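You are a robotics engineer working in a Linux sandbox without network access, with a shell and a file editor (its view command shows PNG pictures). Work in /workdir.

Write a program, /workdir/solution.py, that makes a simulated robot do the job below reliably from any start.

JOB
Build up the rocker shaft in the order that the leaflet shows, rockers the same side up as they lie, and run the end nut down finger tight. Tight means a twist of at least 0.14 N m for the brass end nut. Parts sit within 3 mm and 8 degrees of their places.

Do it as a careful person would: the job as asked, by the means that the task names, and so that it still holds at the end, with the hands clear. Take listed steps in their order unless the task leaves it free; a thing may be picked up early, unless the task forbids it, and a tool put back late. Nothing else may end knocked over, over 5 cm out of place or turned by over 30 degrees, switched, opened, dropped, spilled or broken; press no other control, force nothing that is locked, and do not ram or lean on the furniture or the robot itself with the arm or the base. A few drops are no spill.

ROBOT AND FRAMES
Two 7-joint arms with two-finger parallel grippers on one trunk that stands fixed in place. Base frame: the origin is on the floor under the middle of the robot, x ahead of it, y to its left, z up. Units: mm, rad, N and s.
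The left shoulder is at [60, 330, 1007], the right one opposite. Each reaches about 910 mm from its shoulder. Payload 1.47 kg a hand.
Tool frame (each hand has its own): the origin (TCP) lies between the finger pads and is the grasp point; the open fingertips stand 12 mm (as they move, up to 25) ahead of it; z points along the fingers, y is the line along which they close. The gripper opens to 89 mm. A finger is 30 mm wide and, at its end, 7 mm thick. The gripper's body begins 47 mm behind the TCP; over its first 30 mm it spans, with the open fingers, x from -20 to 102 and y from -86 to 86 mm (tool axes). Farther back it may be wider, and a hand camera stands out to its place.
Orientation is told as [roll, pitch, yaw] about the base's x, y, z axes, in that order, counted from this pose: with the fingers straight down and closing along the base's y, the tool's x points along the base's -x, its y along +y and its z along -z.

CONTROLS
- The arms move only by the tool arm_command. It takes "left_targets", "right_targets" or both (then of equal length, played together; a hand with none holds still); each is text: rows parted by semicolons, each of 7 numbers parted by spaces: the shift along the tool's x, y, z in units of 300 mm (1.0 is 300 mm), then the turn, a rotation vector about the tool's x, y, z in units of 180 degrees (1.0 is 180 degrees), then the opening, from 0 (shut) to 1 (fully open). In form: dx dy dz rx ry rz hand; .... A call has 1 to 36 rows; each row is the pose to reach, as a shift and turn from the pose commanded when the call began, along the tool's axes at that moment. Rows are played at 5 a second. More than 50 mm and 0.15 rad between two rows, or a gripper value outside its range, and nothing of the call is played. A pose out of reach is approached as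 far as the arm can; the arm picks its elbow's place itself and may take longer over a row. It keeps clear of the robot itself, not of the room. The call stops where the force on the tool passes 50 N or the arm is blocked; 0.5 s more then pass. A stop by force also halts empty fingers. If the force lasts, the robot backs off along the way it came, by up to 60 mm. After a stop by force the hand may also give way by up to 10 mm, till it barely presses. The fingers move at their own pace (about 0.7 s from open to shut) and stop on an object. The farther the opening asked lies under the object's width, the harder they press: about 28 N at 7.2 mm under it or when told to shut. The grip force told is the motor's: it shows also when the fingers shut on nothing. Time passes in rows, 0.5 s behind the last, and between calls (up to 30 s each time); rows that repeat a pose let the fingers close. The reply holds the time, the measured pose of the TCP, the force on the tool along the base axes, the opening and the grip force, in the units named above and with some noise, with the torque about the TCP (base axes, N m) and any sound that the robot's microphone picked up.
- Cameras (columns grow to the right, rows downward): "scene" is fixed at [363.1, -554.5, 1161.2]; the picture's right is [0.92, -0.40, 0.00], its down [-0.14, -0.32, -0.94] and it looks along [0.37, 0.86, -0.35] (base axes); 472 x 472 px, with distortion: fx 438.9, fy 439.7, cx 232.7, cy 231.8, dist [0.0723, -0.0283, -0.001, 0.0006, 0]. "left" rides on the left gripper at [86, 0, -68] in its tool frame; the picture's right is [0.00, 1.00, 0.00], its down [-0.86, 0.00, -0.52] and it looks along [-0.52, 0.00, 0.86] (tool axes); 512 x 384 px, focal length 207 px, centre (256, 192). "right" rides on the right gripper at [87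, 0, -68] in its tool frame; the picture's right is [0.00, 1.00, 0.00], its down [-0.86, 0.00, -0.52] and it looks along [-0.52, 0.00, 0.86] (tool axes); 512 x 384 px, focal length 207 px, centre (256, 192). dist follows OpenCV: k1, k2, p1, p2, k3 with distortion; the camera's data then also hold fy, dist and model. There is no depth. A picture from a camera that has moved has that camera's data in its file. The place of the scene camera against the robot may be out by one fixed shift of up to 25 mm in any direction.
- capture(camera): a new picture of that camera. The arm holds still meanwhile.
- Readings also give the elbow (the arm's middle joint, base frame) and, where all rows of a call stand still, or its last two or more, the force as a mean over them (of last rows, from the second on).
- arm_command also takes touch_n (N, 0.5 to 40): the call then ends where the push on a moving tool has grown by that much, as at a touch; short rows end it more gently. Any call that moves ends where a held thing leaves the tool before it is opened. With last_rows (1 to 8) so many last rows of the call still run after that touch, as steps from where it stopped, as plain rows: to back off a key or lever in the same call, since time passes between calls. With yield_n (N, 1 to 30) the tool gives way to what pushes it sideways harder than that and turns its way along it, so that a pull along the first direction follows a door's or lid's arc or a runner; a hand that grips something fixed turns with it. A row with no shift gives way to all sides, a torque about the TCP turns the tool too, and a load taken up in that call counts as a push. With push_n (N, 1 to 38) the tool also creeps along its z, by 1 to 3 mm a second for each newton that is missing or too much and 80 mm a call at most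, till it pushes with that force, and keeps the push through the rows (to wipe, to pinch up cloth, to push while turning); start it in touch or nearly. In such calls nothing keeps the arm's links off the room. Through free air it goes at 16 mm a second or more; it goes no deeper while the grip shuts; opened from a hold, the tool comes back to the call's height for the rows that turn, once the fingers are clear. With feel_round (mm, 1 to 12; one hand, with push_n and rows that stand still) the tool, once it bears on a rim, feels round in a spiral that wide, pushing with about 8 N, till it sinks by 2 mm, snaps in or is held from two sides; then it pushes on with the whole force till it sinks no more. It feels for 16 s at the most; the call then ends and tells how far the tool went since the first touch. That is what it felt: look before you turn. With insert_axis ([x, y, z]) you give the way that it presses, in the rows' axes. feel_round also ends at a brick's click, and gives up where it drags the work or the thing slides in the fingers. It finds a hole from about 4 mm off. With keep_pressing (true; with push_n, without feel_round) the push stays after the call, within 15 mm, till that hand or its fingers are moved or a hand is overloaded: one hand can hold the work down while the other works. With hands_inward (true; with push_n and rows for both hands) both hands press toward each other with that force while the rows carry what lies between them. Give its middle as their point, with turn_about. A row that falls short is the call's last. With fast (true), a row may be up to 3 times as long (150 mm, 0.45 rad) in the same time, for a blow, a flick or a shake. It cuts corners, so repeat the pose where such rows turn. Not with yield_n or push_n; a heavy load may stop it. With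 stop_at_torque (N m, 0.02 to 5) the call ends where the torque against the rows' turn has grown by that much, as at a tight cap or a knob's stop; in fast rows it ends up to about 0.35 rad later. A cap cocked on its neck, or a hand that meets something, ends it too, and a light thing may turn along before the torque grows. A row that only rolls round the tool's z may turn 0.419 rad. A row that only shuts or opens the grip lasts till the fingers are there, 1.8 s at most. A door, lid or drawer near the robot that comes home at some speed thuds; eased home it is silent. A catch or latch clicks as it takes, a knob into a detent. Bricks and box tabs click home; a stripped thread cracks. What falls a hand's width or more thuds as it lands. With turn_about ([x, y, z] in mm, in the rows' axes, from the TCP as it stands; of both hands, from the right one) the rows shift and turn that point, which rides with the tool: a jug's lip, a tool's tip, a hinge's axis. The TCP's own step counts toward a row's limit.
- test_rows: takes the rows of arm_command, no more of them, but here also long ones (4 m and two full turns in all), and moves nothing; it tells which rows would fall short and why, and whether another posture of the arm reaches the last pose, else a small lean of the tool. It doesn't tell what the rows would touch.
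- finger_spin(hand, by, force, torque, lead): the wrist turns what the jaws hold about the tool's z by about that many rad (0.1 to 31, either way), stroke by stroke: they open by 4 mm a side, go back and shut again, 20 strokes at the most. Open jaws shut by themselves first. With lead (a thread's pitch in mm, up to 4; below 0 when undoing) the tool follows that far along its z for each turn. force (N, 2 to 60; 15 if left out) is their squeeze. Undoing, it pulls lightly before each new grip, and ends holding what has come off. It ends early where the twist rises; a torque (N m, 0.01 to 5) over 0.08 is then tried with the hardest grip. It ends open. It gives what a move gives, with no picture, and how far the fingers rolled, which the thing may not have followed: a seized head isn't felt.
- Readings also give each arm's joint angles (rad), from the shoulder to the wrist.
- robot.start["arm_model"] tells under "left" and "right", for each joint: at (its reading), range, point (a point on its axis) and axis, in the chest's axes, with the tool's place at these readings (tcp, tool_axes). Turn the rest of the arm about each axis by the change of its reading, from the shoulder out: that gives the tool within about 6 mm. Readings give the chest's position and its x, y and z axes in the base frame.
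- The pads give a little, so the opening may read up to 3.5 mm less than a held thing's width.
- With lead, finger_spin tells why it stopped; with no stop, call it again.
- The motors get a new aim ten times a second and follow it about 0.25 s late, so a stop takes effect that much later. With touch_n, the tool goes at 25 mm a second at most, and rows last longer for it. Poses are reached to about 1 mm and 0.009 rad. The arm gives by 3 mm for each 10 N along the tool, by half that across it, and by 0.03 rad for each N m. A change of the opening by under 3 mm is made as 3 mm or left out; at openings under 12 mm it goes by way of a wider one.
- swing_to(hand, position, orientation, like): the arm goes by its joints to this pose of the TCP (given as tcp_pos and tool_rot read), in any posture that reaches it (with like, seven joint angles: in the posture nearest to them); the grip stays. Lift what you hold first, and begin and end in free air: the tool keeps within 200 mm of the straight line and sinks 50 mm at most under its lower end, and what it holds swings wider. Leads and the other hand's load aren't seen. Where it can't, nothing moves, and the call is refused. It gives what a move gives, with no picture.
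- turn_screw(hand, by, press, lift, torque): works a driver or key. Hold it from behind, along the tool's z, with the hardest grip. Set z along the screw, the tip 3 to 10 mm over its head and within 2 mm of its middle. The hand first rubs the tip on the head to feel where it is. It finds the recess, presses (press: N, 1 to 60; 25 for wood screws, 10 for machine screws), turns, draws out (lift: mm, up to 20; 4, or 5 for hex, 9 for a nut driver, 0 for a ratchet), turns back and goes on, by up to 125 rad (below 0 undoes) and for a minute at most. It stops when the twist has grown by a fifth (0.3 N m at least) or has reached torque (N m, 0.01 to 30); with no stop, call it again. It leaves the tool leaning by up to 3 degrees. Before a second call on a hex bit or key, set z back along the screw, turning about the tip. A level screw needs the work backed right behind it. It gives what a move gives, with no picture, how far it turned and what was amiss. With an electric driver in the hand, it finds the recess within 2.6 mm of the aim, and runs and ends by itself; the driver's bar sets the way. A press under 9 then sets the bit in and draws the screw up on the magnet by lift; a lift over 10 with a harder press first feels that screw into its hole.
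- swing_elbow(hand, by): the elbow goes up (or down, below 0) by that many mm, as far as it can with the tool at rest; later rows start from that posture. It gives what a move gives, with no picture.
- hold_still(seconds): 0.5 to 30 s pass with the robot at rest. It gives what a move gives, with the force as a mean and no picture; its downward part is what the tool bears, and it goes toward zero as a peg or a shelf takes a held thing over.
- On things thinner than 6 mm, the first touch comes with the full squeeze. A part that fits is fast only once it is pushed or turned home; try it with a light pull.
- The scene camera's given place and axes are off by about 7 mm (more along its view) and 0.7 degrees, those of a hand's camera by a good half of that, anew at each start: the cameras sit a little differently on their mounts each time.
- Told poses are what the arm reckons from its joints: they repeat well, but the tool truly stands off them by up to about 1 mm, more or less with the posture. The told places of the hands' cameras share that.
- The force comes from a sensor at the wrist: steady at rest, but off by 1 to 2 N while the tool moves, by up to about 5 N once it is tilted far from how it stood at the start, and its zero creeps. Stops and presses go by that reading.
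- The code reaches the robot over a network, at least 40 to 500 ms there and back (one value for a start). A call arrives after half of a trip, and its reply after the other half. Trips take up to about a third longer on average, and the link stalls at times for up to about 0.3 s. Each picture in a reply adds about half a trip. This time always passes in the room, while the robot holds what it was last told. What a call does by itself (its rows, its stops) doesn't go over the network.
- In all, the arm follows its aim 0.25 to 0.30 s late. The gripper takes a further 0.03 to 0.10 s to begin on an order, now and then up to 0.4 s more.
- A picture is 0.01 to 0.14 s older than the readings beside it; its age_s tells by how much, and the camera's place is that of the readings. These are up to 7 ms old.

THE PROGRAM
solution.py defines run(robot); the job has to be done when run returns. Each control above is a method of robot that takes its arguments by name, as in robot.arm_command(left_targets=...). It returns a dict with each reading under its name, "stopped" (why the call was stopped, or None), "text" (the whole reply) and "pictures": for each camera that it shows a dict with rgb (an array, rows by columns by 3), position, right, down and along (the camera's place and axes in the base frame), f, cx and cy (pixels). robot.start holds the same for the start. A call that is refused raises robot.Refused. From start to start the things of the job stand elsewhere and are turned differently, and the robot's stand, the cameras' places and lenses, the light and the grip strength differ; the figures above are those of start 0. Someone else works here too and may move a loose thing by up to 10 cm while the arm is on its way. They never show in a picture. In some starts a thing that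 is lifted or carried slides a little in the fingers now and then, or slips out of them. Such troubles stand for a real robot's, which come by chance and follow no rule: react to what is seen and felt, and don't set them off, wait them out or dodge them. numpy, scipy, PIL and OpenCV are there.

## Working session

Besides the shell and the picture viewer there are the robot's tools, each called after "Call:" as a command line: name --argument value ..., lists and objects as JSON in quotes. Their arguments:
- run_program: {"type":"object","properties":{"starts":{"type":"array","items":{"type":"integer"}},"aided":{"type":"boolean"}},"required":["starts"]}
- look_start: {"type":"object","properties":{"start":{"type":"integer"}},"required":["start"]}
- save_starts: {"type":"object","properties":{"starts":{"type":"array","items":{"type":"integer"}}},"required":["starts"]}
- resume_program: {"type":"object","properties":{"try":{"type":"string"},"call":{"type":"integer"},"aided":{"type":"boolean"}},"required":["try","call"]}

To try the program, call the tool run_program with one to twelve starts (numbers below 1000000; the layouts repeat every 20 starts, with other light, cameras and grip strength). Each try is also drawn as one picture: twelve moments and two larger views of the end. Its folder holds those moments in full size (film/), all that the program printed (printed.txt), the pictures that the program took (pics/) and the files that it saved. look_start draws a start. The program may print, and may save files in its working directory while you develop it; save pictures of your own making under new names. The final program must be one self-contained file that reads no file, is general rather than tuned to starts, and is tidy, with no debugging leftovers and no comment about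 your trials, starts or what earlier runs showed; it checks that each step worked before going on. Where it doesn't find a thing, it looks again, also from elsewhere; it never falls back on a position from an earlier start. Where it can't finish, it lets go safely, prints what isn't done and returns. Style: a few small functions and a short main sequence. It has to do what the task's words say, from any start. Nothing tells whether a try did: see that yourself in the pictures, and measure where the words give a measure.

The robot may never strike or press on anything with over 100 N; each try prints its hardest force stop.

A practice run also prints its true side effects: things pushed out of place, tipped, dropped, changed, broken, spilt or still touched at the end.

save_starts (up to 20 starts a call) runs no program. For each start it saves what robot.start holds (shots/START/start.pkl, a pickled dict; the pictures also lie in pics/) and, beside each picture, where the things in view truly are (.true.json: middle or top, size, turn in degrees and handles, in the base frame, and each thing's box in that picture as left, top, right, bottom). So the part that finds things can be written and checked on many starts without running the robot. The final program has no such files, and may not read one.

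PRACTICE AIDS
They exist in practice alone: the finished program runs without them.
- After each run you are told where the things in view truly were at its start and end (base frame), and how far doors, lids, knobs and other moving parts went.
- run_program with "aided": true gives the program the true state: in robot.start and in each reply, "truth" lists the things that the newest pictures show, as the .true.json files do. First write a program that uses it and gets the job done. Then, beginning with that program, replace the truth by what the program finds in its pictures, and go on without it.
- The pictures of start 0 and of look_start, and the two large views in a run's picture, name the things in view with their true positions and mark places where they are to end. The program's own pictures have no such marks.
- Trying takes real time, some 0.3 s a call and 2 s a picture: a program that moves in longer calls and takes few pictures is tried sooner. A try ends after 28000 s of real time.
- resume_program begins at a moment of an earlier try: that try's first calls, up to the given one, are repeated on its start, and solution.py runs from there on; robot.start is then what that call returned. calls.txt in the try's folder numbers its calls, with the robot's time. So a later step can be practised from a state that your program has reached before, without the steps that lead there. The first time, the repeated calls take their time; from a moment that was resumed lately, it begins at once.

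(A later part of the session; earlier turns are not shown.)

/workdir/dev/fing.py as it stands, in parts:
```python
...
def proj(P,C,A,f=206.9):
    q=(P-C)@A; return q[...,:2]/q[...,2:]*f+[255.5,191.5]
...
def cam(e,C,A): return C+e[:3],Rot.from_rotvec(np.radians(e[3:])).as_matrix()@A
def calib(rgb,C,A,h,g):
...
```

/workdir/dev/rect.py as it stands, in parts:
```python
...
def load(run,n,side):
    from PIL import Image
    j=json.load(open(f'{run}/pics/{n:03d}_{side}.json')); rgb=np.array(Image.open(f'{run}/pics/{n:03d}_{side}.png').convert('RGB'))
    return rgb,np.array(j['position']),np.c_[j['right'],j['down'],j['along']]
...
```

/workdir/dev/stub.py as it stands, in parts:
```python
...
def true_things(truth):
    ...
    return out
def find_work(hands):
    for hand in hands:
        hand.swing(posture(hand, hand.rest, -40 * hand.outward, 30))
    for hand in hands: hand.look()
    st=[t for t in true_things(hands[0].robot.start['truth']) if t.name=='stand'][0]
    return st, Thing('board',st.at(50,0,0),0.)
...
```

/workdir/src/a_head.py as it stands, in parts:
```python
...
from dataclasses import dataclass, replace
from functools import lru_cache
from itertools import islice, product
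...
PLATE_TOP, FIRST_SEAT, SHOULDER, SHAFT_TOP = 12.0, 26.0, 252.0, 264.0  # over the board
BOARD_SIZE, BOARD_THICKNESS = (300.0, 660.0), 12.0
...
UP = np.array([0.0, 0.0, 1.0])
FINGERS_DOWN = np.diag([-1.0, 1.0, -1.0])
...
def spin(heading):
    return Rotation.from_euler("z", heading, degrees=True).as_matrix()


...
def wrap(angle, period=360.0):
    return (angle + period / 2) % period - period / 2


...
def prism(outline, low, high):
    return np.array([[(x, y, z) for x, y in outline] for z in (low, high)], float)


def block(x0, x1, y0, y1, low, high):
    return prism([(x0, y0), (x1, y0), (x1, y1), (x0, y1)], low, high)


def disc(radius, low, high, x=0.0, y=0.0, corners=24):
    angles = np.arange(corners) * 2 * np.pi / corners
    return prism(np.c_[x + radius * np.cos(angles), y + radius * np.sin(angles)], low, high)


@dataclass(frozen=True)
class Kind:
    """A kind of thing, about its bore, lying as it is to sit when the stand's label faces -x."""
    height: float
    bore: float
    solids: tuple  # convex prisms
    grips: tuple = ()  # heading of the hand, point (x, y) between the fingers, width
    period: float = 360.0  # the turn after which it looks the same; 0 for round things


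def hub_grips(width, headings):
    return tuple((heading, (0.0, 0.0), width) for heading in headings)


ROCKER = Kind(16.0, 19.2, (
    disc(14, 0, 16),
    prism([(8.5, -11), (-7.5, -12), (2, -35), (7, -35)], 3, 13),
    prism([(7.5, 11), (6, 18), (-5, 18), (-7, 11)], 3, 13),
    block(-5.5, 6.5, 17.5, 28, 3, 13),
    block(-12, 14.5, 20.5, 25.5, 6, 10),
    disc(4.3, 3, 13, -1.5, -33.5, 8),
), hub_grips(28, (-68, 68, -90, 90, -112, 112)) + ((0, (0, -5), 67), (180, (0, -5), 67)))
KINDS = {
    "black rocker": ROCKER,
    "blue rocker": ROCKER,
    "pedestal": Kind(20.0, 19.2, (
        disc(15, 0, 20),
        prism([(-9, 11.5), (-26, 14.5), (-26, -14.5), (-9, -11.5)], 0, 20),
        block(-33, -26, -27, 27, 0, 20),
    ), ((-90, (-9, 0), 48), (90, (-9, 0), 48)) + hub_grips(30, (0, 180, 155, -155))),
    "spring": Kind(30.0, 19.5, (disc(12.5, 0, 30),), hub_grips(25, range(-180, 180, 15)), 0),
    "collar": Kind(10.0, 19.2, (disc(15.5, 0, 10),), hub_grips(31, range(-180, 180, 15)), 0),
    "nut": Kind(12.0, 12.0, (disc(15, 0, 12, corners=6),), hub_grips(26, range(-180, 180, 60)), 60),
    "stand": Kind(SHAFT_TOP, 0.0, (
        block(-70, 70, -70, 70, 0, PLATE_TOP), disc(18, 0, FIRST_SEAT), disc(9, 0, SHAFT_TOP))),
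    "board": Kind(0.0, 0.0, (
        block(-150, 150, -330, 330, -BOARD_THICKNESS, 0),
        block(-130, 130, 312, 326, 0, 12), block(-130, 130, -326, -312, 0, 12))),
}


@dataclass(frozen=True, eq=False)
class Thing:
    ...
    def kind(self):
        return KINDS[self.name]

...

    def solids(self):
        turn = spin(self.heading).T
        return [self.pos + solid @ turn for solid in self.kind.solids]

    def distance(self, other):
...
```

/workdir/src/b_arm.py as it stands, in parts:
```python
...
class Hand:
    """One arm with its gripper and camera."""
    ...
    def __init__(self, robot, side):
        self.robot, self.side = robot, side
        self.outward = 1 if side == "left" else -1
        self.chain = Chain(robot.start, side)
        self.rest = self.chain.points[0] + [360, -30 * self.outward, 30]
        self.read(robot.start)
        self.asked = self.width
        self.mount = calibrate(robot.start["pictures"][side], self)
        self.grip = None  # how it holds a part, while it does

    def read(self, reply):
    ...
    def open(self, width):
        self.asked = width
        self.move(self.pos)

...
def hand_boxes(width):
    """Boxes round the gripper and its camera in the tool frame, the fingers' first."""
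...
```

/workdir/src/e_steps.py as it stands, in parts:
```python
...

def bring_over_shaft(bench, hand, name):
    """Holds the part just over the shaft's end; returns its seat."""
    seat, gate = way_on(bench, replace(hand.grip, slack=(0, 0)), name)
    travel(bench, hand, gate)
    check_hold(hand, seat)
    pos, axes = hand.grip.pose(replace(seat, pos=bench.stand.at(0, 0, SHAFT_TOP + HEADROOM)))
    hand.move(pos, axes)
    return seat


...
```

```bash
cd /workdir; grep -E '^>>|Error' runs/011_start8/printed.txt | sed "s/[',]//g; s/stopped in row//" | cut -c1-630
```

```text
>> err [[-0.3 0.4 -0.4] [-0.3 -0.4 -0.4] [-0.1 0.3 0.1] [-0.3 -0.1 -0.1] [-0.5 0.1 0.5] [-0.5 -0.2 0.2] [-0.5 -0.1 0.2] [-0.4 -0.4 -0.1] [-0.1 0.5 -0.1] [-0.5 -0.2 0.8] [0.1 -0.1 -0.0] [-0.1 0.5 0.0] [-0.0 0.5 0.0] [-0.2 0.3 0.3] [0.4 0.3 -0.0] [0.2 0.1 0.3] [-0.1 0.4 -0.1] [0.5 0.1 -0.1] [0.4 0.1 -0.0] [-0.0 0.2 0.0] [-0.4 1.0 0.3] [0.2 -0.6 0.2] [-0.1 0.4 0.6] [0.6 0.3 0.5] [0.6 0.3 0.6]]
>> touch [ 685.7  158.3 1041.4] [0.1 0.2 1.5]  10 (left hand): the force on the tool changed by as much as was asked; the  [-1.0 0.0 -3.0 4.0 -18.0 0.0 0.0] [([686.0 157.0 1022.0] 0)]
>> spin [ 684.1  158.7 1038.2] [-0.2 -0.1  0.7] None [0.0 1.0 0.0 5.0 -17.0 -4.0 74.0] [([685.0 159.0 1020.0] 0)]
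>> undo [ 685.3  159.  1039. ] [-0.3 -0.1  0.8] it turns too hard or the strokes slip at about 0.73 N m [0.0 1.0 0.0 5.0 -17.0 -4.0 23.0] [([685.0 159.0 1021.0] 0)]
>> up [ 685.6  159.  1044.9] [-0.5  0.1  0. ] None [0.0 1.0 0.0 5.0 -17.0 -4.0 23.0] [([685.0 159.0 1023.0] 0)]
>> touch [ 688.4  160.4 1043.4] [-0.4 -0.1  0.8]  8 (left hand): the force on the tool changed by as much as was asked; the c [0.0 1.0 0.0 5.0 -17.0 -4.0 23.0] [([688.0 160.0 1022.0] 0)]
>> spin [ 688.1  160.8 1050. ] [-0.1  0.1  1. ] the grip shut on nothing [0.0 1.0 0.0 5.0 -17.0 -7.0] [([873.0 223.0 758.0] 180)]
>> undo [ 688.1  160.8 1049.9] [-0.1  0.1  0.8] the jaws are shut and hold nothing [0.0 1.0 0.0 5.0 -17.0 -7.0] [([873.0 223.0 758.0] 180)]
>> up [ 688.2  161.1 1054.6] [-0.2 -0.1  0.7] None [0.0 1.0 0.0 5.0 -17.0 -7.0] [([873.0 223.0 758.0] 180)]
>> touch [ 682.9  163.1 1040.2] [-0.2  0.   1.3]  15 (left hand): the force on the tool changed by as much as was asked; the  [0.0 1.0 0.0 5.0 -17.0 -7.0] [([873.0 223.0 758.0] 180)]
>> spin [ 683.   163.  1040.2] [0. 0. 1.] the jaws are shut and hold nothing [0.0 1.0 0.0 5.0 -17.0 -7.0] [([873.0 223.0 758.0] 180)]
>> undo [ 683.   163.  1040.2] [0. 0. 1.] the jaws are shut and hold nothing [0.0 1.0 0.0 5.0 -17.0 -7.0] [([873.0 223.0 758.0] 180)]
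>> up [ 683.2  163.  1044.5] [ 0.1 -0.2  0.8] None [0.0 1.0 0.0 5.0 -17.0 -7.0] [([873.0 223.0 758.0] 180)]
```

```bash
cd /workdir; grep -E '#(3[7-9]|4[0-9]|5[0-9]|6[0-6]|20[6-9]|21[0-9]|22[0-4]) ' runs/009_start8/printed.txt | sed -E 's/bring_over_shaft/bos/; s/fetch>pick_up/pu/; s/F\[[^]]*\]//' | cut -c1-150
```

```text
   #37 fetch>survey picture
   #38 t60 pu>go>travel>swing l swing p[620.2, 311.5, 871.3] w41.6  q[-0.3, 0.5, 0.1, 1.7, 0.7, 1.2, 1.0]  
   #39 t61 pu>open l arm_c p[620.2, 311.8, 871.2] w61.6  q[-0.3, 0.5, 0.1, 1.7, 0.7, 1.2, 1.0]  
   #40 pu picture
   #41 t62 pu>close_on l arm_c p[620.2, 312.0, 816.5] w61.6  q[-0.3, 0.6, 0.1, 1.7, 0.7, 1.1, 0.9]  
   #42 t65 pu>close_on l arm_c p[619.5, 312.3, 780.4] w61.6  q[-0.3, 0.7, 0.1, 1.7, 0.7, 1.0, 0.9]  
   #43 t66 pu>close_on>open l arm_c p[619.1, 312.3, 780.5] w0.0  q[-0.3, 0.7, 0.1, 1.7, 0.7, 1.0, 0.9]  
   #44 t68 pu>close_on>let_go>open l arm_c p[619.3, 312.8, 779.9] w61.6  q[-0.3, 0.7, 0.1, 1.7, 0.7, 1.0, 0.9]  
   #45 t69 pu>close_on>let_go l arm_c p[618.9, 312.3, 869.7] w61.6  q[-0.3, 0.5, 0.1, 1.7, 0.7, 1.2, 1.0]  
   #46 t71 fetch>survey>go>travel>swing l swing p[725.4, 439.7, 971.9] w61.6  q[-0.2, 0.9, -0.0, 0.8, 0.1, 1.5, 1.4]  
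   #47 fetch>survey picture
   #48 t74 pu>go>travel>swing l swing p[649.2, 378.7, 872.5] w61.6  q[-0.2, 0.3, 0.2, 2.1, 1.3, 0.2, 1.5]  
   #49 t75 pu>open l arm_c p[649.4, 378.6, 872.5] w43.6  q[-0.2, 0.3, 0.2, 2.1, 1.3, 0.2, 1.5]  
   #50 pu picture
   #51 t77 pu>close_on l arm_c p[650.9, 378.7, 817.2] w43.6  q[-0.3, 0.4, 0.2, 2.1, 1.6, 0.2, 1.2]  
   #52 t79 pu>close_on l arm_c p[649.5, 377.6, 782.9] w43.6  q[-0.3, 0.5, 0.3, 2.0, 1.7, 0.2, 1.0]  
   #53 t81 pu>close_on>open l arm_c p[649.5, 378.4, 782.4] w28.8  q[-0.3, 0.5, 0.2, 2.0, 1.7, 0.2, 1.0]  
   #54 t83 pu l arm_c p[648.4, 377.2, 872.6] w28.8  q[-0.2, 0.3, 0.2, 2.1, 1.3, 0.2, 1.5]  
   #55 bos>travel>swing REFUSED it found no way there; nothing moved
   #56 t85 bos>travel>swing l swing p[608.3, 377.3, 1051.9] w28.8  q[-0.2, -0.1, 0.1, 2.2, 0.7, 0.6, 2.2]  
   #57 bos>travel>swing REFUSED it found no way there; nothing moved
   #58 bos>travel>swing REFUSED it found no way there; nothing moved
   #59 t86 bos>travel>swing l swing p[608.4, 377.3, 1052.0] w28.8  q[-0.2, -0.1, 0.1, 2.2, 0.7, 0.6, 2.2]  
   #60 bos>travel>swing REFUSED it found no way there; nothing moved
   #61 t88 bos>travel>swing l swing p[447.9, 377.3, 1051.6] w28.8  q[-0.2, -0.7, -0.0, 2.6, 0.6, 0.7, 2.2]  
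   #62 bos>travel>swing REFUSED it found no way there; nothing moved
   #63 t94 bos>travel>swing l swing p[368.0, 160.0, 1051.7] w28.8  q[0.7, -0.9, 0.1, 2.7, -0.6, 0.8, -2.2]  
   #64 t96 bos>travel>swing l swing p[568.3, 160.3, 1056.3] w28.8  q[0.4, -0.2, -0.0, 2.3, -0.5, 0.5, -2.4]  
   #65 t97 bos l arm_c p[677.7, 159.7, 1056.4] w28.8  q[0.3, 0.1, -0.0, 1.9, -0.4, 0.5, -2.5]  
   #66 t101 slide_on>sink l arm_c p[677.2, 159.9, 1019.6] w28.8  q[0.3, 0.2, -0.1, 2.0, -0.5, 0.4, -2.5]  
   #206 t367 pu>go>travel>swing l swing p[781.7, 311.2, 872.6] w41.6  q[0.2, 0.6, -0.1, 1.7, 0.6, 0.1, 2.6]  
   #207 t368 pu>open l arm_c p[781.7, 310.6, 872.7] w44.9  q[0.2, 0.6, -0.1, 1.7, 0.6, 0.1, 2.6]  
   #208 pu picture
   #209 t369 pu>close_on l arm_c p[782.4, 311.3, 817.9] w44.9  q[0.1, 0.8, 0.0, 1.7, 0.6, -0.0, 2.5]  
   #210 t372 pu>close_on l arm_c p[781.9, 310.7, 781.9] w44.9  q[0.0, 0.8, 0.1, 1.7, 0.6, -0.1, 2.4]  
   #211 t373 pu>close_on>open l arm_c p[781.8, 310.5, 781.8] w28.8  q[0.0, 0.8, 0.1, 1.7, 0.6, -0.1, 2.4]  
   #212 t374 pu l arm_c p[780.9, 310.1, 871.4] w28.8  q[0.2, 0.6, -0.1, 1.7, 0.6, 0.1, 2.6]  
   #213 t376 bos>travel>swing l swing p[740.7, 309.8, 1052.2] w28.8  q[0.2, 0.3, -0.2, 1.8, 0.2, 0.4, 2.9]  
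   #214 bos>travel>swing REFUSED it found no way there; nothing moved
   #215 bos>travel>swing REFUSED it found no way there; nothing moved
   #216 t377 bos>travel>swing l swing p[741.1, 310.5, 1052.1] w28.8  q[0.2, 0.3, -0.2, 1.8, 0.2, 0.4, 2.9]  
   #217 bos>travel>swing REFUSED it found no way there; nothing moved
   #218 t379 bos>travel>swing l swing p[580.8, 309.8, 1052.6] w28.8  q[-0.1, -0.3, 0.2, 2.4, 0.2, 0.3, 2.9]  
   #219 bos>travel>swing REFUSED it found no way there; nothing moved
   #220 t386 bos>travel>swing l swing p[367.9, 159.5, 1051.5] w28.8  q[0.7, -0.9, 0.1, 2.7, -0.6, 0.8, -2.1]  
   #221 t388 bos>travel>swing l swing p[568.4, 159.8, 1056.1] w28.8  q[0.4, -0.2, -0.0, 2.3, -0.5, 0.5, -2.4]  
   #222 t390 bos l arm_c p[677.9, 160.0, 1055.7] w28.8  q[0.3, 0.1, -0.0, 1.9, -0.4, 0.5, -2.5]  
   #223 t392 slide_on>sink l arm_c p[677.4, 159.9, 1032.4] w28.8  q[0.3, 0.2, -0.1, 1.9, -0.5, 0.4, -2.5] stopped in row 11 (left hand): the force on 
   #224 t406 slide_on>feel_down l arm_c p[676.9, 160.5, 987.7] w28.8  q[0.3, 0.2, -0.1, 2.0, -0.6, 0.3, -2.4] stopped in row 1 (left hand): it sank an
```

```bash
cd /workdir; cat > dev/data.py <<'EOF'
import pickle,glob,numpy as np,cv2,os
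def entries(run):
    L=pickle.load(open(run+'/log.pkl','rb'))
    files=[f for f in sorted(glob.glob(run+'/pics/*.png'),key=lambda f:int(os.path.basename(f).split('_')[0])) if not os.path.basename(f).startswith('000')]
    for e,f in zip(L,files):
        assert e['side'] in f
        e['file']=f; e['run']=run
    return L[:len(files)]
def rgb(e): return cv2.imread(e['file'])[...,::-1].copy()
EOF
python - <<'EOF'
import sys; sys.path.insert(0,'dev')
from data import *
L=entries('runs/009_start8')
sel=[e for e in L if 'find_work' in e['who']]+[e for e in L if 'survey' in e['who']][:6]+[e for e in L if 'survey' in e['who']][-1:]
ims=[np.rot90(rgb(e),2) for e in sel]
cv2.imwrite('v/a.png',np.vstack([np.hstack(ims[i:i+3]) for i in(0,3,6)])[...,::-1])
h=[e for e in L if 'pick_up' in e['who']]; i=[e for e in L if 'inspect' in e['who']]
crop=lambda e: cv2.resize(np.rot90(rgb(e)[20:200,166:346],2),None,fx=1.4,fy=1.4,interpolation=cv2.INTER_CUBIC)
sel=[h[k] for k in(0,1,2,3,4,6,-4,-2,-1)]+[i[k] for k in (0,1,2,3,4,5,9,10,11)]
ims=[crop(e) for e in sel]
cv2.imwrite('v/b.png',np.vstack([np.hstack(ims[i:i+6]) for i in(0,6,12)])[...,::-1])
EOF
```

```text
(no output)
```

View /workdir/v/a.png

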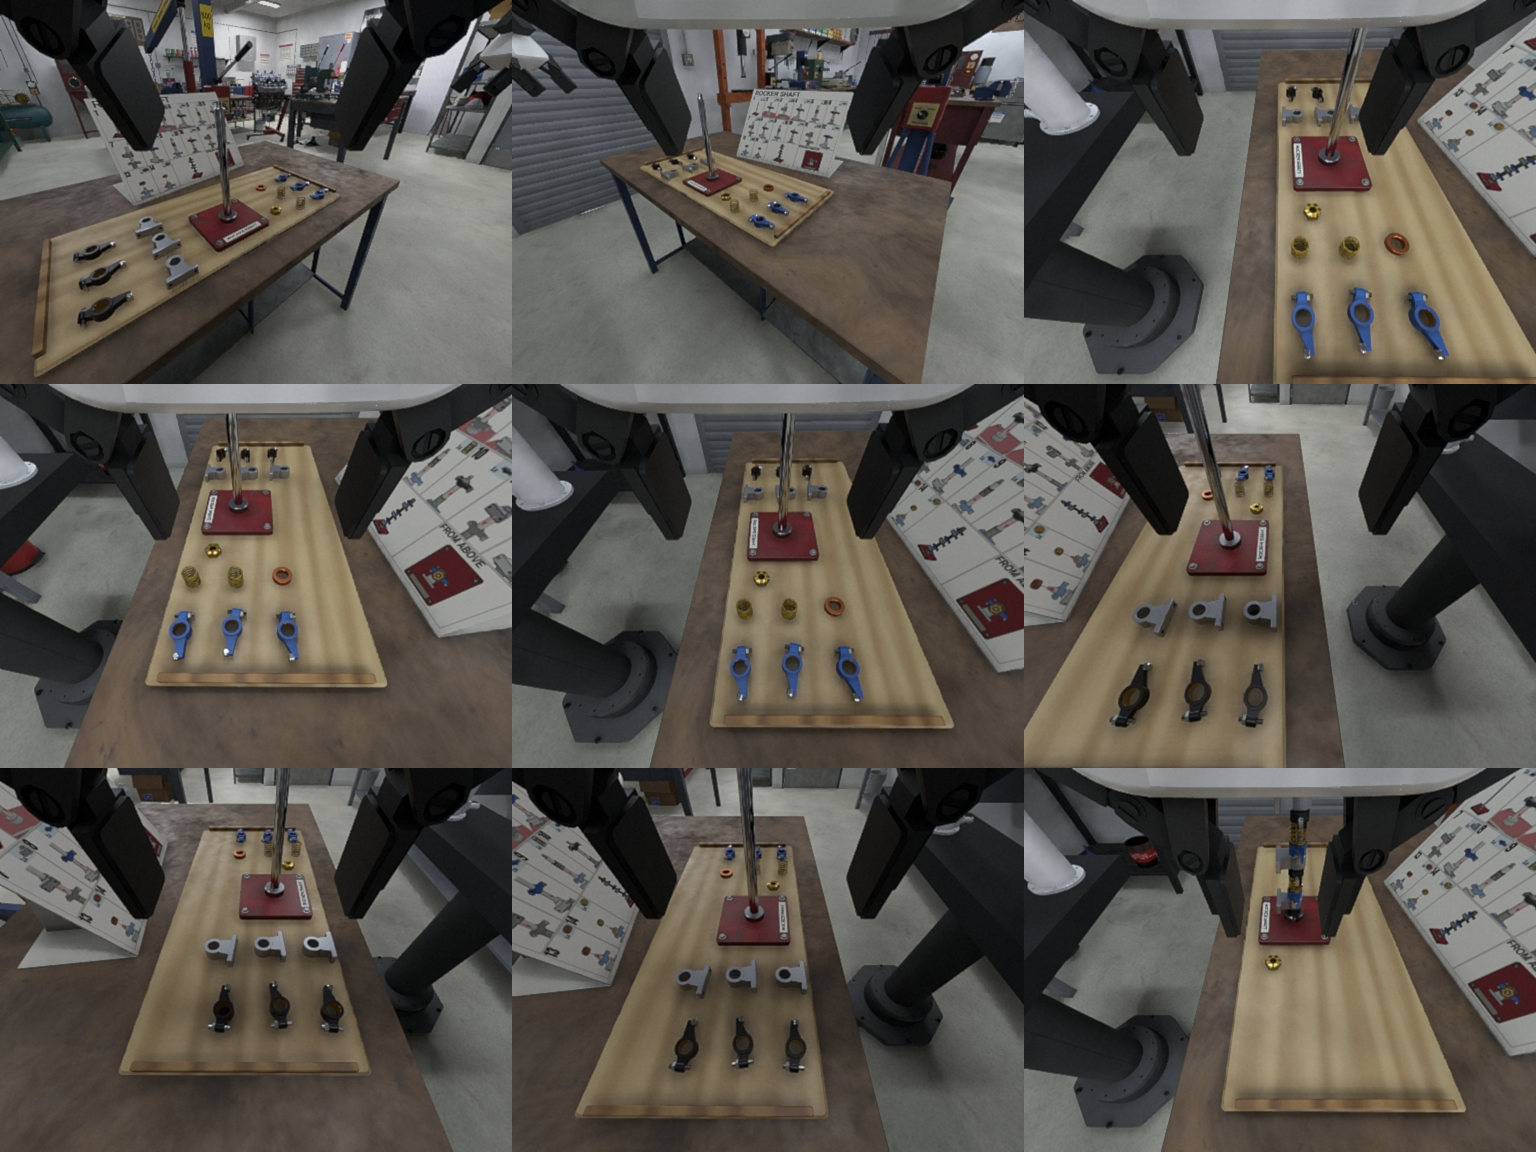

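View /workdir/v/b.png

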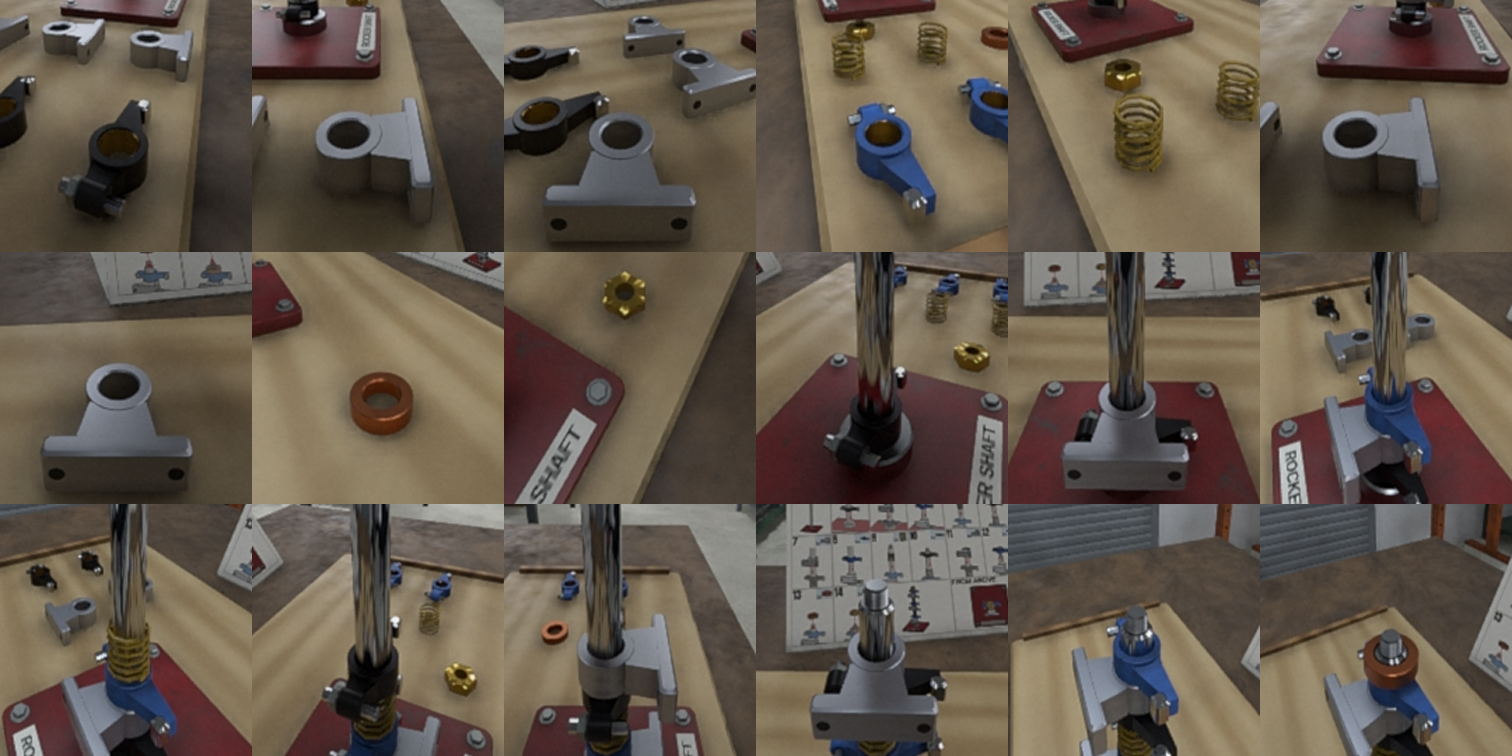

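```bash
cd /workdir; cat > dev/colstat.py <<'EOF'
import sys; sys.path.insert(0,'dev')
from data import *
import fing
from rect import G
exec(open('src/a_head.py').read()); exec(open('dev/stub.py').read())
np.set_printoptions(precision=2,suppress=True,linewidth=160)
def mount(s,side):
    p=s['pictures'][side];R=Rotation.from_euler('xyz',s[side+'_tool_rot']).as_matrix()@FINGERS_DOWN
    C,A=R.T@(p['position']-s[side+'_tcp_pos']),R.T@np.c_[p['right'],p['down'],p['along']]
    e=fing.calib(p['rgb'],C,A,s[side+'_width']/2,G)[0]
    C2,A2=fing.cam(e,C,A); return A.T@(C2-C),A.T@A2
def ring(r,z): return disc(r,z,z,corners=40)[0]
rng=np.random.default_rng(0)
def rectp(x0,x1,y0,y1,z,n=300): return np.c_[rng.uniform(x0,x1,n),rng.uniform(y0,y1,n),np.full(n,z)]
PTS={'black rocker':np.vstack([ring(11.8,16),rectp(-1,5,-24,-14,13,15)]),'pedestal':np.vstack([ring(12.3,20),rectp(-30,-14,-9,9,20,30)]),'spring':np.vstack([ring(11,29),ring(11,15)]),'collar':ring(12.5,10),'nut':ring(10,12)}
PTS['blue rocker']=PTS['black rocker']
for run in sorted(glob.glob('runs/00[89]*')):
    s=pickle.load(open(run+'/start.pkl','rb')); L=entries(run)
    for side in('left','right'):
        d,dA=mount(s,side); acc={}; tan=None
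        for e in L:
            if e['side']!=side or not any(k in e['who'] for k in('survey','pick_up')): continue
            p=e['pic'];A=np.c_[p['right'],p['down'],p['along']];C=p['position']+A@d;A=A@dA; I=rgb(e).astype(float)
            def col(P):
                u=fing.proj(P,C,A); ok=(u[:,0]>2)&(u[:,0]<508)&(u[:,1]>2)&(u[:,1]<200); u=u[ok]
                return np.stack([map_coordinates(I[...,k],u.T[::-1],order=1) for k in range(3)],1)
            b=col(rectp(590,880,-150,470,752,2000))
            if tan is None: tan=np.median(b,0)
            acc.setdefault('board',[]).append(b)
            acc.setdefault('plate',[]).append(col(rectp(645,750,95,225,764)));acc.setdefault('table',[]).append(col(rectp(520,580,-150,470,740)))
            for t in true_things(e['truth']):
                if t.name in PTS and t.pos[2]<760 and (t.pos[1]>160)==(side=='left'): acc.setdefault(t.name,[]).append(col(t.pos+PTS[t.name]@spin(t.heading).T))
        if tan is None: continue
        print(run[5:],side,'tan',tan)
        for k,v in sorted(acc.items()):
            v=np.log((np.vstack(v)+6)/(tan+6)); 
            if len(v)<20: continue
            f=np.c_[v[:,0]-v[:,1],v[:,2]-v[:,1],v[:,1]]; q=np.percentile(f,[16,50,84],axis=0)
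            if '008' in run or 'start8' in run: print('    %-13s'%k,q[1],'+-',(q[2]-q[0])/2)
EOF
python dev/colstat.py
```

```text
008_start0 left tan [134.8  121.75  87.18]
    black rocker  [-0.01  0.13 -1.07] +- [0.06 0.14 0.54]
    board         [0.02 0.02 0.03] +- [0.02 0.12 0.32]
    pedestal      [-0.11  0.3   0.02] +- [0.05 0.1  0.17]
    plate         [ 0.27  0.29 -0.62] +- [0.26 0.02 0.53]
    table         [ 0.04  0.12 -0.49] +- [0.02 0.03 0.21]
008_start0 right tan [173.12 151.23 112.95]
    blue rocker   [-0.38  0.62 -0.4 ] +- [0.08 0.06 0.1 ]
    board         [-0.   -0.02  0.  ] +- [0.02 0.05 0.3 ]
    collar        [ 0.34 -0.15 -0.54] +- [0.04 0.04 0.22]
    nut           [ 0.04 -0.35 -0.25] +- [0.04 0.2  0.41]
    plate         [ 0.5   0.24 -1.14] +- [0.15 0.04 0.26]
    spring        [ 0.05 -0.31 -0.42] +- [0.03 0.21 0.26]
    table         [ 0.01  0.09 -0.42] +- [0.02 0.03 0.12]
008_start3 left tan [122.25 113.62  83.49]
    black rocker  [-0.07  0.22 -1.09] +- [0.06 0.11 0.26]
    board         [0.   0.   0.14] +- [0.03 0.12 0.29]
    pedestal      [-0.14  0.29  0.12] +- [0.02 0.02 0.19]
    plate         [ 0.2   0.27 -0.32] +- [0.23 0.03 0.5 ]
    table         [ 0.02  0.1  -0.29] +- [0.03 0.03 0.21]
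008_start3 right tan [164.32 140.34  96.43]
    blue rocker   [-0.35  0.63 -0.42] +- [0.16 0.17 0.16]
    board         [ 0.    0.   -0.02] +- [0.02 0.05 0.31]
    collar        [ 0.35 -0.14 -0.59] +- [0.05 0.08 0.24]
    nut           [ 0.05 -0.37 -0.41] +- [0.06 0.28 0.46]
    plate         [ 0.51  0.27 -1.19] +- [0.19 0.05 0.26]
    spring        [ 0.05 -0.34 -0.46] +- [0.05 0.3  0.37]
    table         [ 0.02  0.11 -0.44] +- [0.02 0.03 0.11]
009_start10 right tan [213.08 175.89 121.21]
009_start11 right tan [146.06 126.49  88.32]
009_start12 right tan [187.66 154.69 103.79]
009_start13 right tan [184.94 161.53 118.63]
009_start8 left tan [117.11 102.7   81.31]
    black rocker  [-0.1   0.23 -1.19] +- [0.05 0.09 0.33]
    board         [-0.01  0.   -0.02] +- [0.03 0.11 0.3 ]
    pedestal      [-0.15  0.28  0.05] +- [0.01 0.02 0.16]
    plate         [ 0.09  0.26 -0.32] +- [0.25 0.02 0.64]
    table         [-0.01  0.11 -0.53] +- [0.02 0.03 0.21]
009_start8 right tan [149.46 132.96 103.66]
    blue rocker   [-0.41  0.67 -0.43] +- [0.09 0.06 0.08]
    board         [-0.01  0.01 -0.05] +- [0.02 0.04 0.28]
    collar        [ 0.33 -0.11 -0.65] +- [0.03 0.04 0.2 ]
    nut           [ 0.04 -0.35 -0.31] +- [0.04 0.14 0.45]
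    plate         [ 0.48  0.28 -1.18] +- [0.19 0.02 0.22]
    spring        [ 0.04 -0.3  -0.41] +- [0.02 0.19 0.2 ]
    table         [ 0.    0.12 -0.49] +- [0.02 0.03 0.11]
```

```bash
cd /workdir; python - <<'EOF'
s=open('src/a_head.py').read()
a=s.index('@dataclass(frozen=True)\nclass Kind'); b=s.index('@dataclass(frozen=True, eq=False)')
s=s[:a]+'''@dataclass(frozen=True)
class Kind:
    """A kind of thing, about its bore, lying as it is to sit when the stand's label faces -x."""
    colour: str
    height: float
    solids: tuple  # convex prisms
    grips: tuple = ()  # heading of the hand, point (x, y) between the fingers, width
    period: float = 360.0  # the turn after which it looks the same; 0 for round things
    shown: tuple = ()  # the prisms that have its colour, where not all do


def hub_grips(width, headings):
    return tuple((heading, (0.0, 0.0), width) for heading in headings)


ROCKER_BODY = (
    disc(14, 0, 16),
    prism([(8.5, -11), (-7.5, -12), (2, -35), (7, -35)], 3, 13),
    prism([(7.5, 11), (6, 18), (-5, 18), (-7, 11)], 3, 13),
    block(-5.5, 6.5, 18, 27.5, 4, 12))
ROCKER = Kind(
    "black", 16.0, (*ROCKER_BODY, block(-12, 14.5, 20.5, 25.5, 6, 10), disc(4.3, 3, 13, -1.5, -33.5)),
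    hub_grips(28, (-68, 68, -90, 90, -112, 112)) + ((0, (0, -5), 67), (180, (0, -5), 67)),
    shown=ROCKER_BODY)
PEDESTAL_BODY = (
    disc(15, 0, 20),
    prism([(-9, 11.5), (-26, 14.5), (-26, -14.5), (-9, -11.5)], 0, 20),
    block(-33, -26, -27, 27, 0, 20))
PLATE = prism([(x * a, y * b) for x, y in ((1, 1), (-1, 1), (-1, -1), (1, -1))
               for a, b in ((70, 65), (65, 70))[::x * y]], 0, PLATE_TOP)
BOARD = block(-150, 150, -330, 330, -BOARD_THICKNESS, 0)
KINDS = {
    "black rocker": ROCKER,
    "blue rocker": replace(ROCKER, colour="blue"),
    "pedestal": Kind("grey", 20.0, PEDESTAL_BODY,
                     ((-90, (-9, 0), 48), (90, (-9, 0), 48)) + hub_grips(30, (0, 180, 155, -155)),
                     shown=tuple(solid[1:] for solid in PEDESTAL_BODY)),
    "spring": Kind("brass", 30.0, (disc(12.5, 0, 30),), hub_grips(25, range(-180, 180, 15)), 0),
    "collar": Kind("bronze", 10.0, (disc(15.5, 0, 10),), hub_grips(31, range(-180, 180, 15)), 0),
    "nut": Kind("brass", 12.0, (disc(15, 0, 12, corners=6),), hub_grips(26, range(-180, 180, 60)), 60),
    "stand": Kind("red", PLATE_TOP, (PLATE, disc(18, 0, FIRST_SEAT), disc(9, 0, SHAFT_TOP)),
                  shown=(PLATE,)),
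    "board": Kind("wood", 0.0, (BOARD, block(-140, 140, 312, 326, 0, 12),
                                block(-140, 140, -326, -312, 0, 12)), shown=(BOARD,)),
}

# Colours against the board's: the logs of red over green, of blue over green and of green,
# each with its spread.
COLOURS = {
    "wood": ((0.0, 0.0, -0.1), (0.04, 0.07, 0.45)),
    "bench": ((0.02, 0.13, -0.55), (0.04, 0.05, 0.35)),
    "grey": ((-0.14, 0.30, 0.0), (0.05, 0.08, 0.35)),
    "black": ((-0.08, 0.22, -1.45), (0.08, 0.14, 0.45)),
    "blue": ((-0.38, 0.64, -0.5), (0.12, 0.16, 0.45)),
    "brass": ((0.05, -0.42, -0.45), (0.07, 0.2, 0.6)),
    "bronze": ((0.36, -0.14, -0.65), (0.11, 0.13, 0.5)),
    "red": ((0.5, 0.27, -1.15), (0.18, 0.1, 0.5)),
}


'''+s[b:]
s=s.replace('''    def solids(self):
        turn = spin(self.heading).T
        return [self.pos + solid @ turn for solid in self.kind.solids]
''','''    def solids(self, shown=False):
        turn = spin(self.heading).T
        return [self.pos + solid @ turn for solid in shown and self.kind.shown or self.kind.solids]
''')
open('src/a_head.py','w').write(s)
EOF
cat > src/c_see.py <<'EOF'
# ---------------------------------------------------------------- seeing

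class View:
    """A picture of a hand's camera, with the camera's place set right."""

    def __init__(self, picture, hand):
        self.hand = hand
        self.eye = picture["position"] + hand.axes @ hand.mount
        self.axes = np.c_[picture["right"], picture["down"], picture["along"]]
        self.focal, self.centre = picture["f"], np.array([picture["cx"], picture["cy"]]) - 0.5
        self.rgb = gaussian_filter(picture["rgb"].astype(np.float32), (0.6, 0.6, 0))
        self.logs = np.log(self.rgb + 6)
        self.free = np.ones(self.rgb.shape[:2], np.float32)
        self.hide(hand.pos + np.array(list(product(*box))) @ hand.axes.T
                  for box in hand_boxes(hand.width)[:8])

    def project(self, points):
        local = (points - self.eye) @ self.axes
        return self.centre + self.focal * local[..., :2] / np.maximum(local[..., 2:], 1)

    def hide(self, solids):
        for solid in solids:
            hull = cv2.convexHull(self.project(solid.reshape(-1, 3)).round().astype(np.int32))
            cv2.fillConvexPoly(self.free, hull, 0)
            cv2.polylines(self.free, [hull], True, 0, 3)

    def paint(self):
        """For each colour, how surely each pixel has it."""
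        tint = self.logs - self.hand.wood
        tint[..., ::2] -= tint[..., 1:2]
        odds = {colour: (1 + (((tint[..., [0, 2, 1]] - mean) / spread) ** 2).sum(2) / 4) ** -3
                for colour, (mean, spread) in COLOURS.items()}
        total = sum(odds.values()) + 0.002
        return {colour: (odd / total).astype(np.float32) for colour, odd in odds.items()}

    @cached_property
    def colours(self):
        return self.paint()


def sample(image, pixels):
    flat = pixels.reshape(-1, pixels.shape[-2], 2).astype(np.float32)
    values = cv2.remap(image, flat, None, cv2.INTER_LINEAR)
    return values.reshape(pixels.shape[:-1] + image.shape[2:])


def outline(view, solids):
    """Points on the unhidden outline of some prisms, and the outward ways in the picture."""
    points, ways, hulls = [], [], []
    for solid in solids:
        corners = solid.reshape(-1, 3)
        hull = corners[cv2.convexHull(view.project(corners).astype(np.float32), returnPoints=False)[:, 0]]
        pixels = view.project(hull)
        sides = np.roll(pixels, -1, 0) - pixels
        lengths = np.linalg.norm(sides, axis=1) + 1e-9
        outward = sides[:, ::-1] * [1, -1] / lengths[:, None]
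        along = np.interp(np.arange(0, lengths.sum(), max(1.0, lengths.sum() / 150)),
                          np.r_[0, lengths.cumsum()], np.arange(len(hull) + 1))
        side, share = along.astype(int), along[:, None] % 1
        points.append(hull[side] * (1 - share) + np.roll(hull, -1, 0)[side] * share)
        ways.append(outward[side])
        hulls.append((outward, (pixels * outward).sum(1)))
    points, ways = np.vstack(points), np.vstack(ways)
    pixels = view.project(points)
    keep = sample(view.free, pixels) > 0.9
    for outward, offsets in hulls:
        keep &= ((pixels + 0.7 * ways) @ outward.T > offsets).any(1)
    return points[keep], ways[keep]


def colour_step(view, thing, pixels, ways):
    """How much more of the thing's colour there is inside the outline than outside."""
    image = view.colours[thing.kind.colour]
    return sum(sample(image, pixels - gap * ways) - sample(image, pixels + gap * ways)
               for gap in (1.0, 2.5)) / 2


def edge_step(view, thing, pixels, ways):
    """How sharply the picture changes across the outline."""
    change = sample(view.rgb, pixels - 0.7 * ways) - sample(view.rgb, pixels + 0.7 * ways)
    return np.sqrt(np.linalg.norm(change, axis=-1) + 2)


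def settle(views, thing, measure, steps, rounds):
    """Shifts and turns a thing by ever smaller steps to where its outline fits the views best."""
    steps = np.array(steps, float) * [1, 1, 1, thing.kind.period > 0]
    grid = np.array(list(product(*[(0, -1, 1, -2, 2) if step else (0,) for step in steps])))
    for moves in (grid * steps / 2 ** halvings for halvings in range(rounds)):
        turns = Rotation.from_euler("z", moves[:, 3:], degrees=True).as_matrix().transpose(0, 2, 1)
        scores = np.zeros(len(moves))
        for view in views:
            points, ways = outline(view, thing.solids(shown=True))
            if len(points) > 12:
                moved = (points - thing.pos) @ turns + thing.pos + moves[:, None, :3]
                scores += measure(view, thing, view.project(moved), ways).mean(1) / len(views)
        best = moves[scores.argmax()]
        thing = Thing(thing.name, thing.pos + best[:3], thing.heading + best[3], scores.max())
    return thing


def calibrate(picture, hand):
    """The camera's true place on the hand, less the told one, from the fingers' edges."""
    half = hand.width / 2
    edges = [((-FX, half, -18), (-FX, half, 7), (-1, -1, 0)),
             ((-11, half, FZ), (11, half, FZ), (0, -1, 1)),
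             ((FX2, half + FT, -3), (FX2, half + FT, 8), (1, 1, 0))]
    view, points, ways = View(picture, hand), [], []
    for edge in np.array([np.multiply(edge, (1, side, 1)) for edge in edges for side in (1, -1)]):
        line = hand.pos + np.linspace(edge[0], edge[1], 12) @ hand.axes.T
        ends = view.project(np.array([line[0], line[-1], line[0] + hand.axes @ edge[2]]))
        way = (ends[1] - ends[0])[::-1] * [1, -1]
        points.append(line)
        ways += [way * np.sign(way @ (ends[2] - ends[0])) / np.linalg.norm(way)] * len(line)
    points, ways, grey = np.vstack(points), np.array(ways), view.rgb.mean(2)
    dark = np.median(sample(grey, view.project(points) - 7 * ways))
    shift = np.zeros(3)
    for reach, step, gap, ceiling in ((10, 1, 1.5, dark + 35), (4, 0.3, 0.8, 255), (4, 0.08, 0.8, 255)):
        shifts = shift + step * np.array(list(product(range(-reach, reach + 1), repeat=3)))
        pixels, image = view.project(points - (shifts @ hand.axes.T)[:, None]), np.minimum(grey, ceiling)
        rise = sample(image, pixels + gap * ways) - sample(image, pixels - gap * ways)
        shift = shifts[np.sqrt(np.maximum(rise, 0) + 4).sum(1).argmax()]
    return shift

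FX,FZ,FX2,FT=14.53,11.75,16.43,6.35
EOF
sed -i 's/^from functools import lru_cache/from functools import cached_property, lru_cache/' src/a_head.py
python - <<'EOF'
s=open('/workdir/src/b_arm.py').read()
s=s.replace('''        self.mount = calibrate(robot.start["pictures"][side], self)
''','''        self.mount, self.wood = np.zeros(3), None  # the camera's offset, the board's colour in it
        self.mount = calibrate(robot.start["pictures"][side], self)
''')
open('/workdir/src/b_arm.py','w').write(s)
EOF
cat > dev/vis.py <<'EOF'
import sys,time; sys.path.insert(0,'dev')
from data import *
for f in ('a_head','b_arm','c_see','d_plan'): exec(open(f'src/{f}.py').read())
src=open('dev/stub.py').read(); exec(src[src.index('TNAME'):src.index('def find_work')])
np.set_printoptions(precision=2,suppress=True,linewidth=170)
class Rob: pass
def load(run):
    r=Rob(); r.start=pickle.load(open(run+'/start.pkl','rb')); return {s:Hand(r,s) for s in('left','right')},entries(run)
def view_of(hands,e):
    h=hands[e['side']]; h.read(e['read']); return View(dict(e['pic'],rgb=rgb(e)),h)
STAND=Thing('stand',np.array([685,160,752.])); BRD=Thing('board',np.array([735,160,752.]))
def draw(view,things,sc=3,crop=None):
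    im=cv2.resize(np.clip(view.rgb*1.3,0,255).astype(np.uint8),None,fx=sc,fy=sc,interpolation=cv2.INTER_CUBIC)
    for t in things:
        for p in view.project(outline(view,t.solids(True))[0]): cv2.circle(im,tuple(((p+.5)*sc).astype(int)),1,(0,255,0),-1)
    if crop:
        c=np.clip(view.project(things[0].pos+[0,0,8]),crop,[511-crop,383-crop]).astype(int); im=im[(c[1]-crop)*sc:(c[1]+crop)*sc,(c[0]-crop)*sc:(c[0]+crop)*sc]
    return np.rot90(im,2)[...,::-1]
def sheet(ims,cols,fn):
    ims=ims+[ims[0]*0]*(-len(ims)%cols); cv2.imwrite(fn,np.vstack([np.hstack(ims[i:i+cols]) for i in range(0,len(ims),cols)]))
def set_wood(hands,L):
    for e in L:
        if 'survey' in e['who'] and hands[e['side']].wood is None:
            v=view_of(hands,e); g=np.array(list(product(range(-130,131,10),range(-300,301,10),[0])))+BRD.pos; u=v.project(g)
            hands[e['side']].wood=np.median(sample(v.logs,u)[sample(v.free,u)>.9],0)
EOF
cat > dev/t1.py <<'EOF'
exec(open('dev/vis.py').read())
R={}; ims=[]
for run in ['runs/008_start0','runs/008_start3','runs/009_start8']:
    hands,L=load(run); set_wood(hands,L); print(run,[(h.mount,np.exp(h.wood)) for h in hands.values()])
    for e in L:
        if 'pick_up' not in e['who']: continue
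        v=view_of(hands,e); n,p,h=e['things']['part']
        T=[t for t in true_things(e['truth']) if t.name==n and np.linalg.norm(t.pos-p)<8]
        if not T: continue
        T=T[0]; t=replace(T,pos=T.pos+[2,-2,0],heading=T.heading+4)
        t1=settle([v],t,colour_step,(2,2,0,4),4); t2=settle([v],t1,edge_step,(.5,.5,0,1),3)
        fw=v.axes[:,2]*[1,1,0]; fw/=np.linalg.norm(fw); lat=np.cross(UP,fw)
        er=lambda t:[(t.pos-T.pos)@fw,(t.pos-T.pos)@lat,wrap(t.heading-T.heading)*(T.kind.period>0)]
        R.setdefault((n,run[5:]),[]).append(er(t1)+[t1.score]+er(t2))
        if 'start8' in run: ims.append(draw(v,[t2],4,40))
for k in sorted(R): print('%-13s %-11s'%k,np.mean(R[k],0),np.std(R[k],0))
sheet(ims[:10]+ims[-5:],5,'v/a.png')
EOF
time python dev/t1.py
```

```text
runs/008_start0 [(array([-2.3 , -2.16, -0.54]), array([155.11, 137.28, 105.01], dtype=float32)), (array([3.22, 1.62, 2.34]), array([168.98, 147.32, 107.75], dtype=float32))]Traceback (most recent call last):
  File "/workdir/dev/t1.py", line 11, in <module>
    t1=settle([v],t,colour_step,(2,2,0,4),4); t2=settle([v],t1,edge_step,(.5,.5,0,1),3)
                                                 ~~~~~~^^^^^^^^^^^^^^^^^^^^^^^^^^^^^^^^
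  File "<string>", line 92, in settle
  File "<string>", line 60, in outline
IndexError: index 26 is out of bounds for axis 0 with size 26

real	0m0.826s
user	0m0.881s
sys	0m0.116s
```

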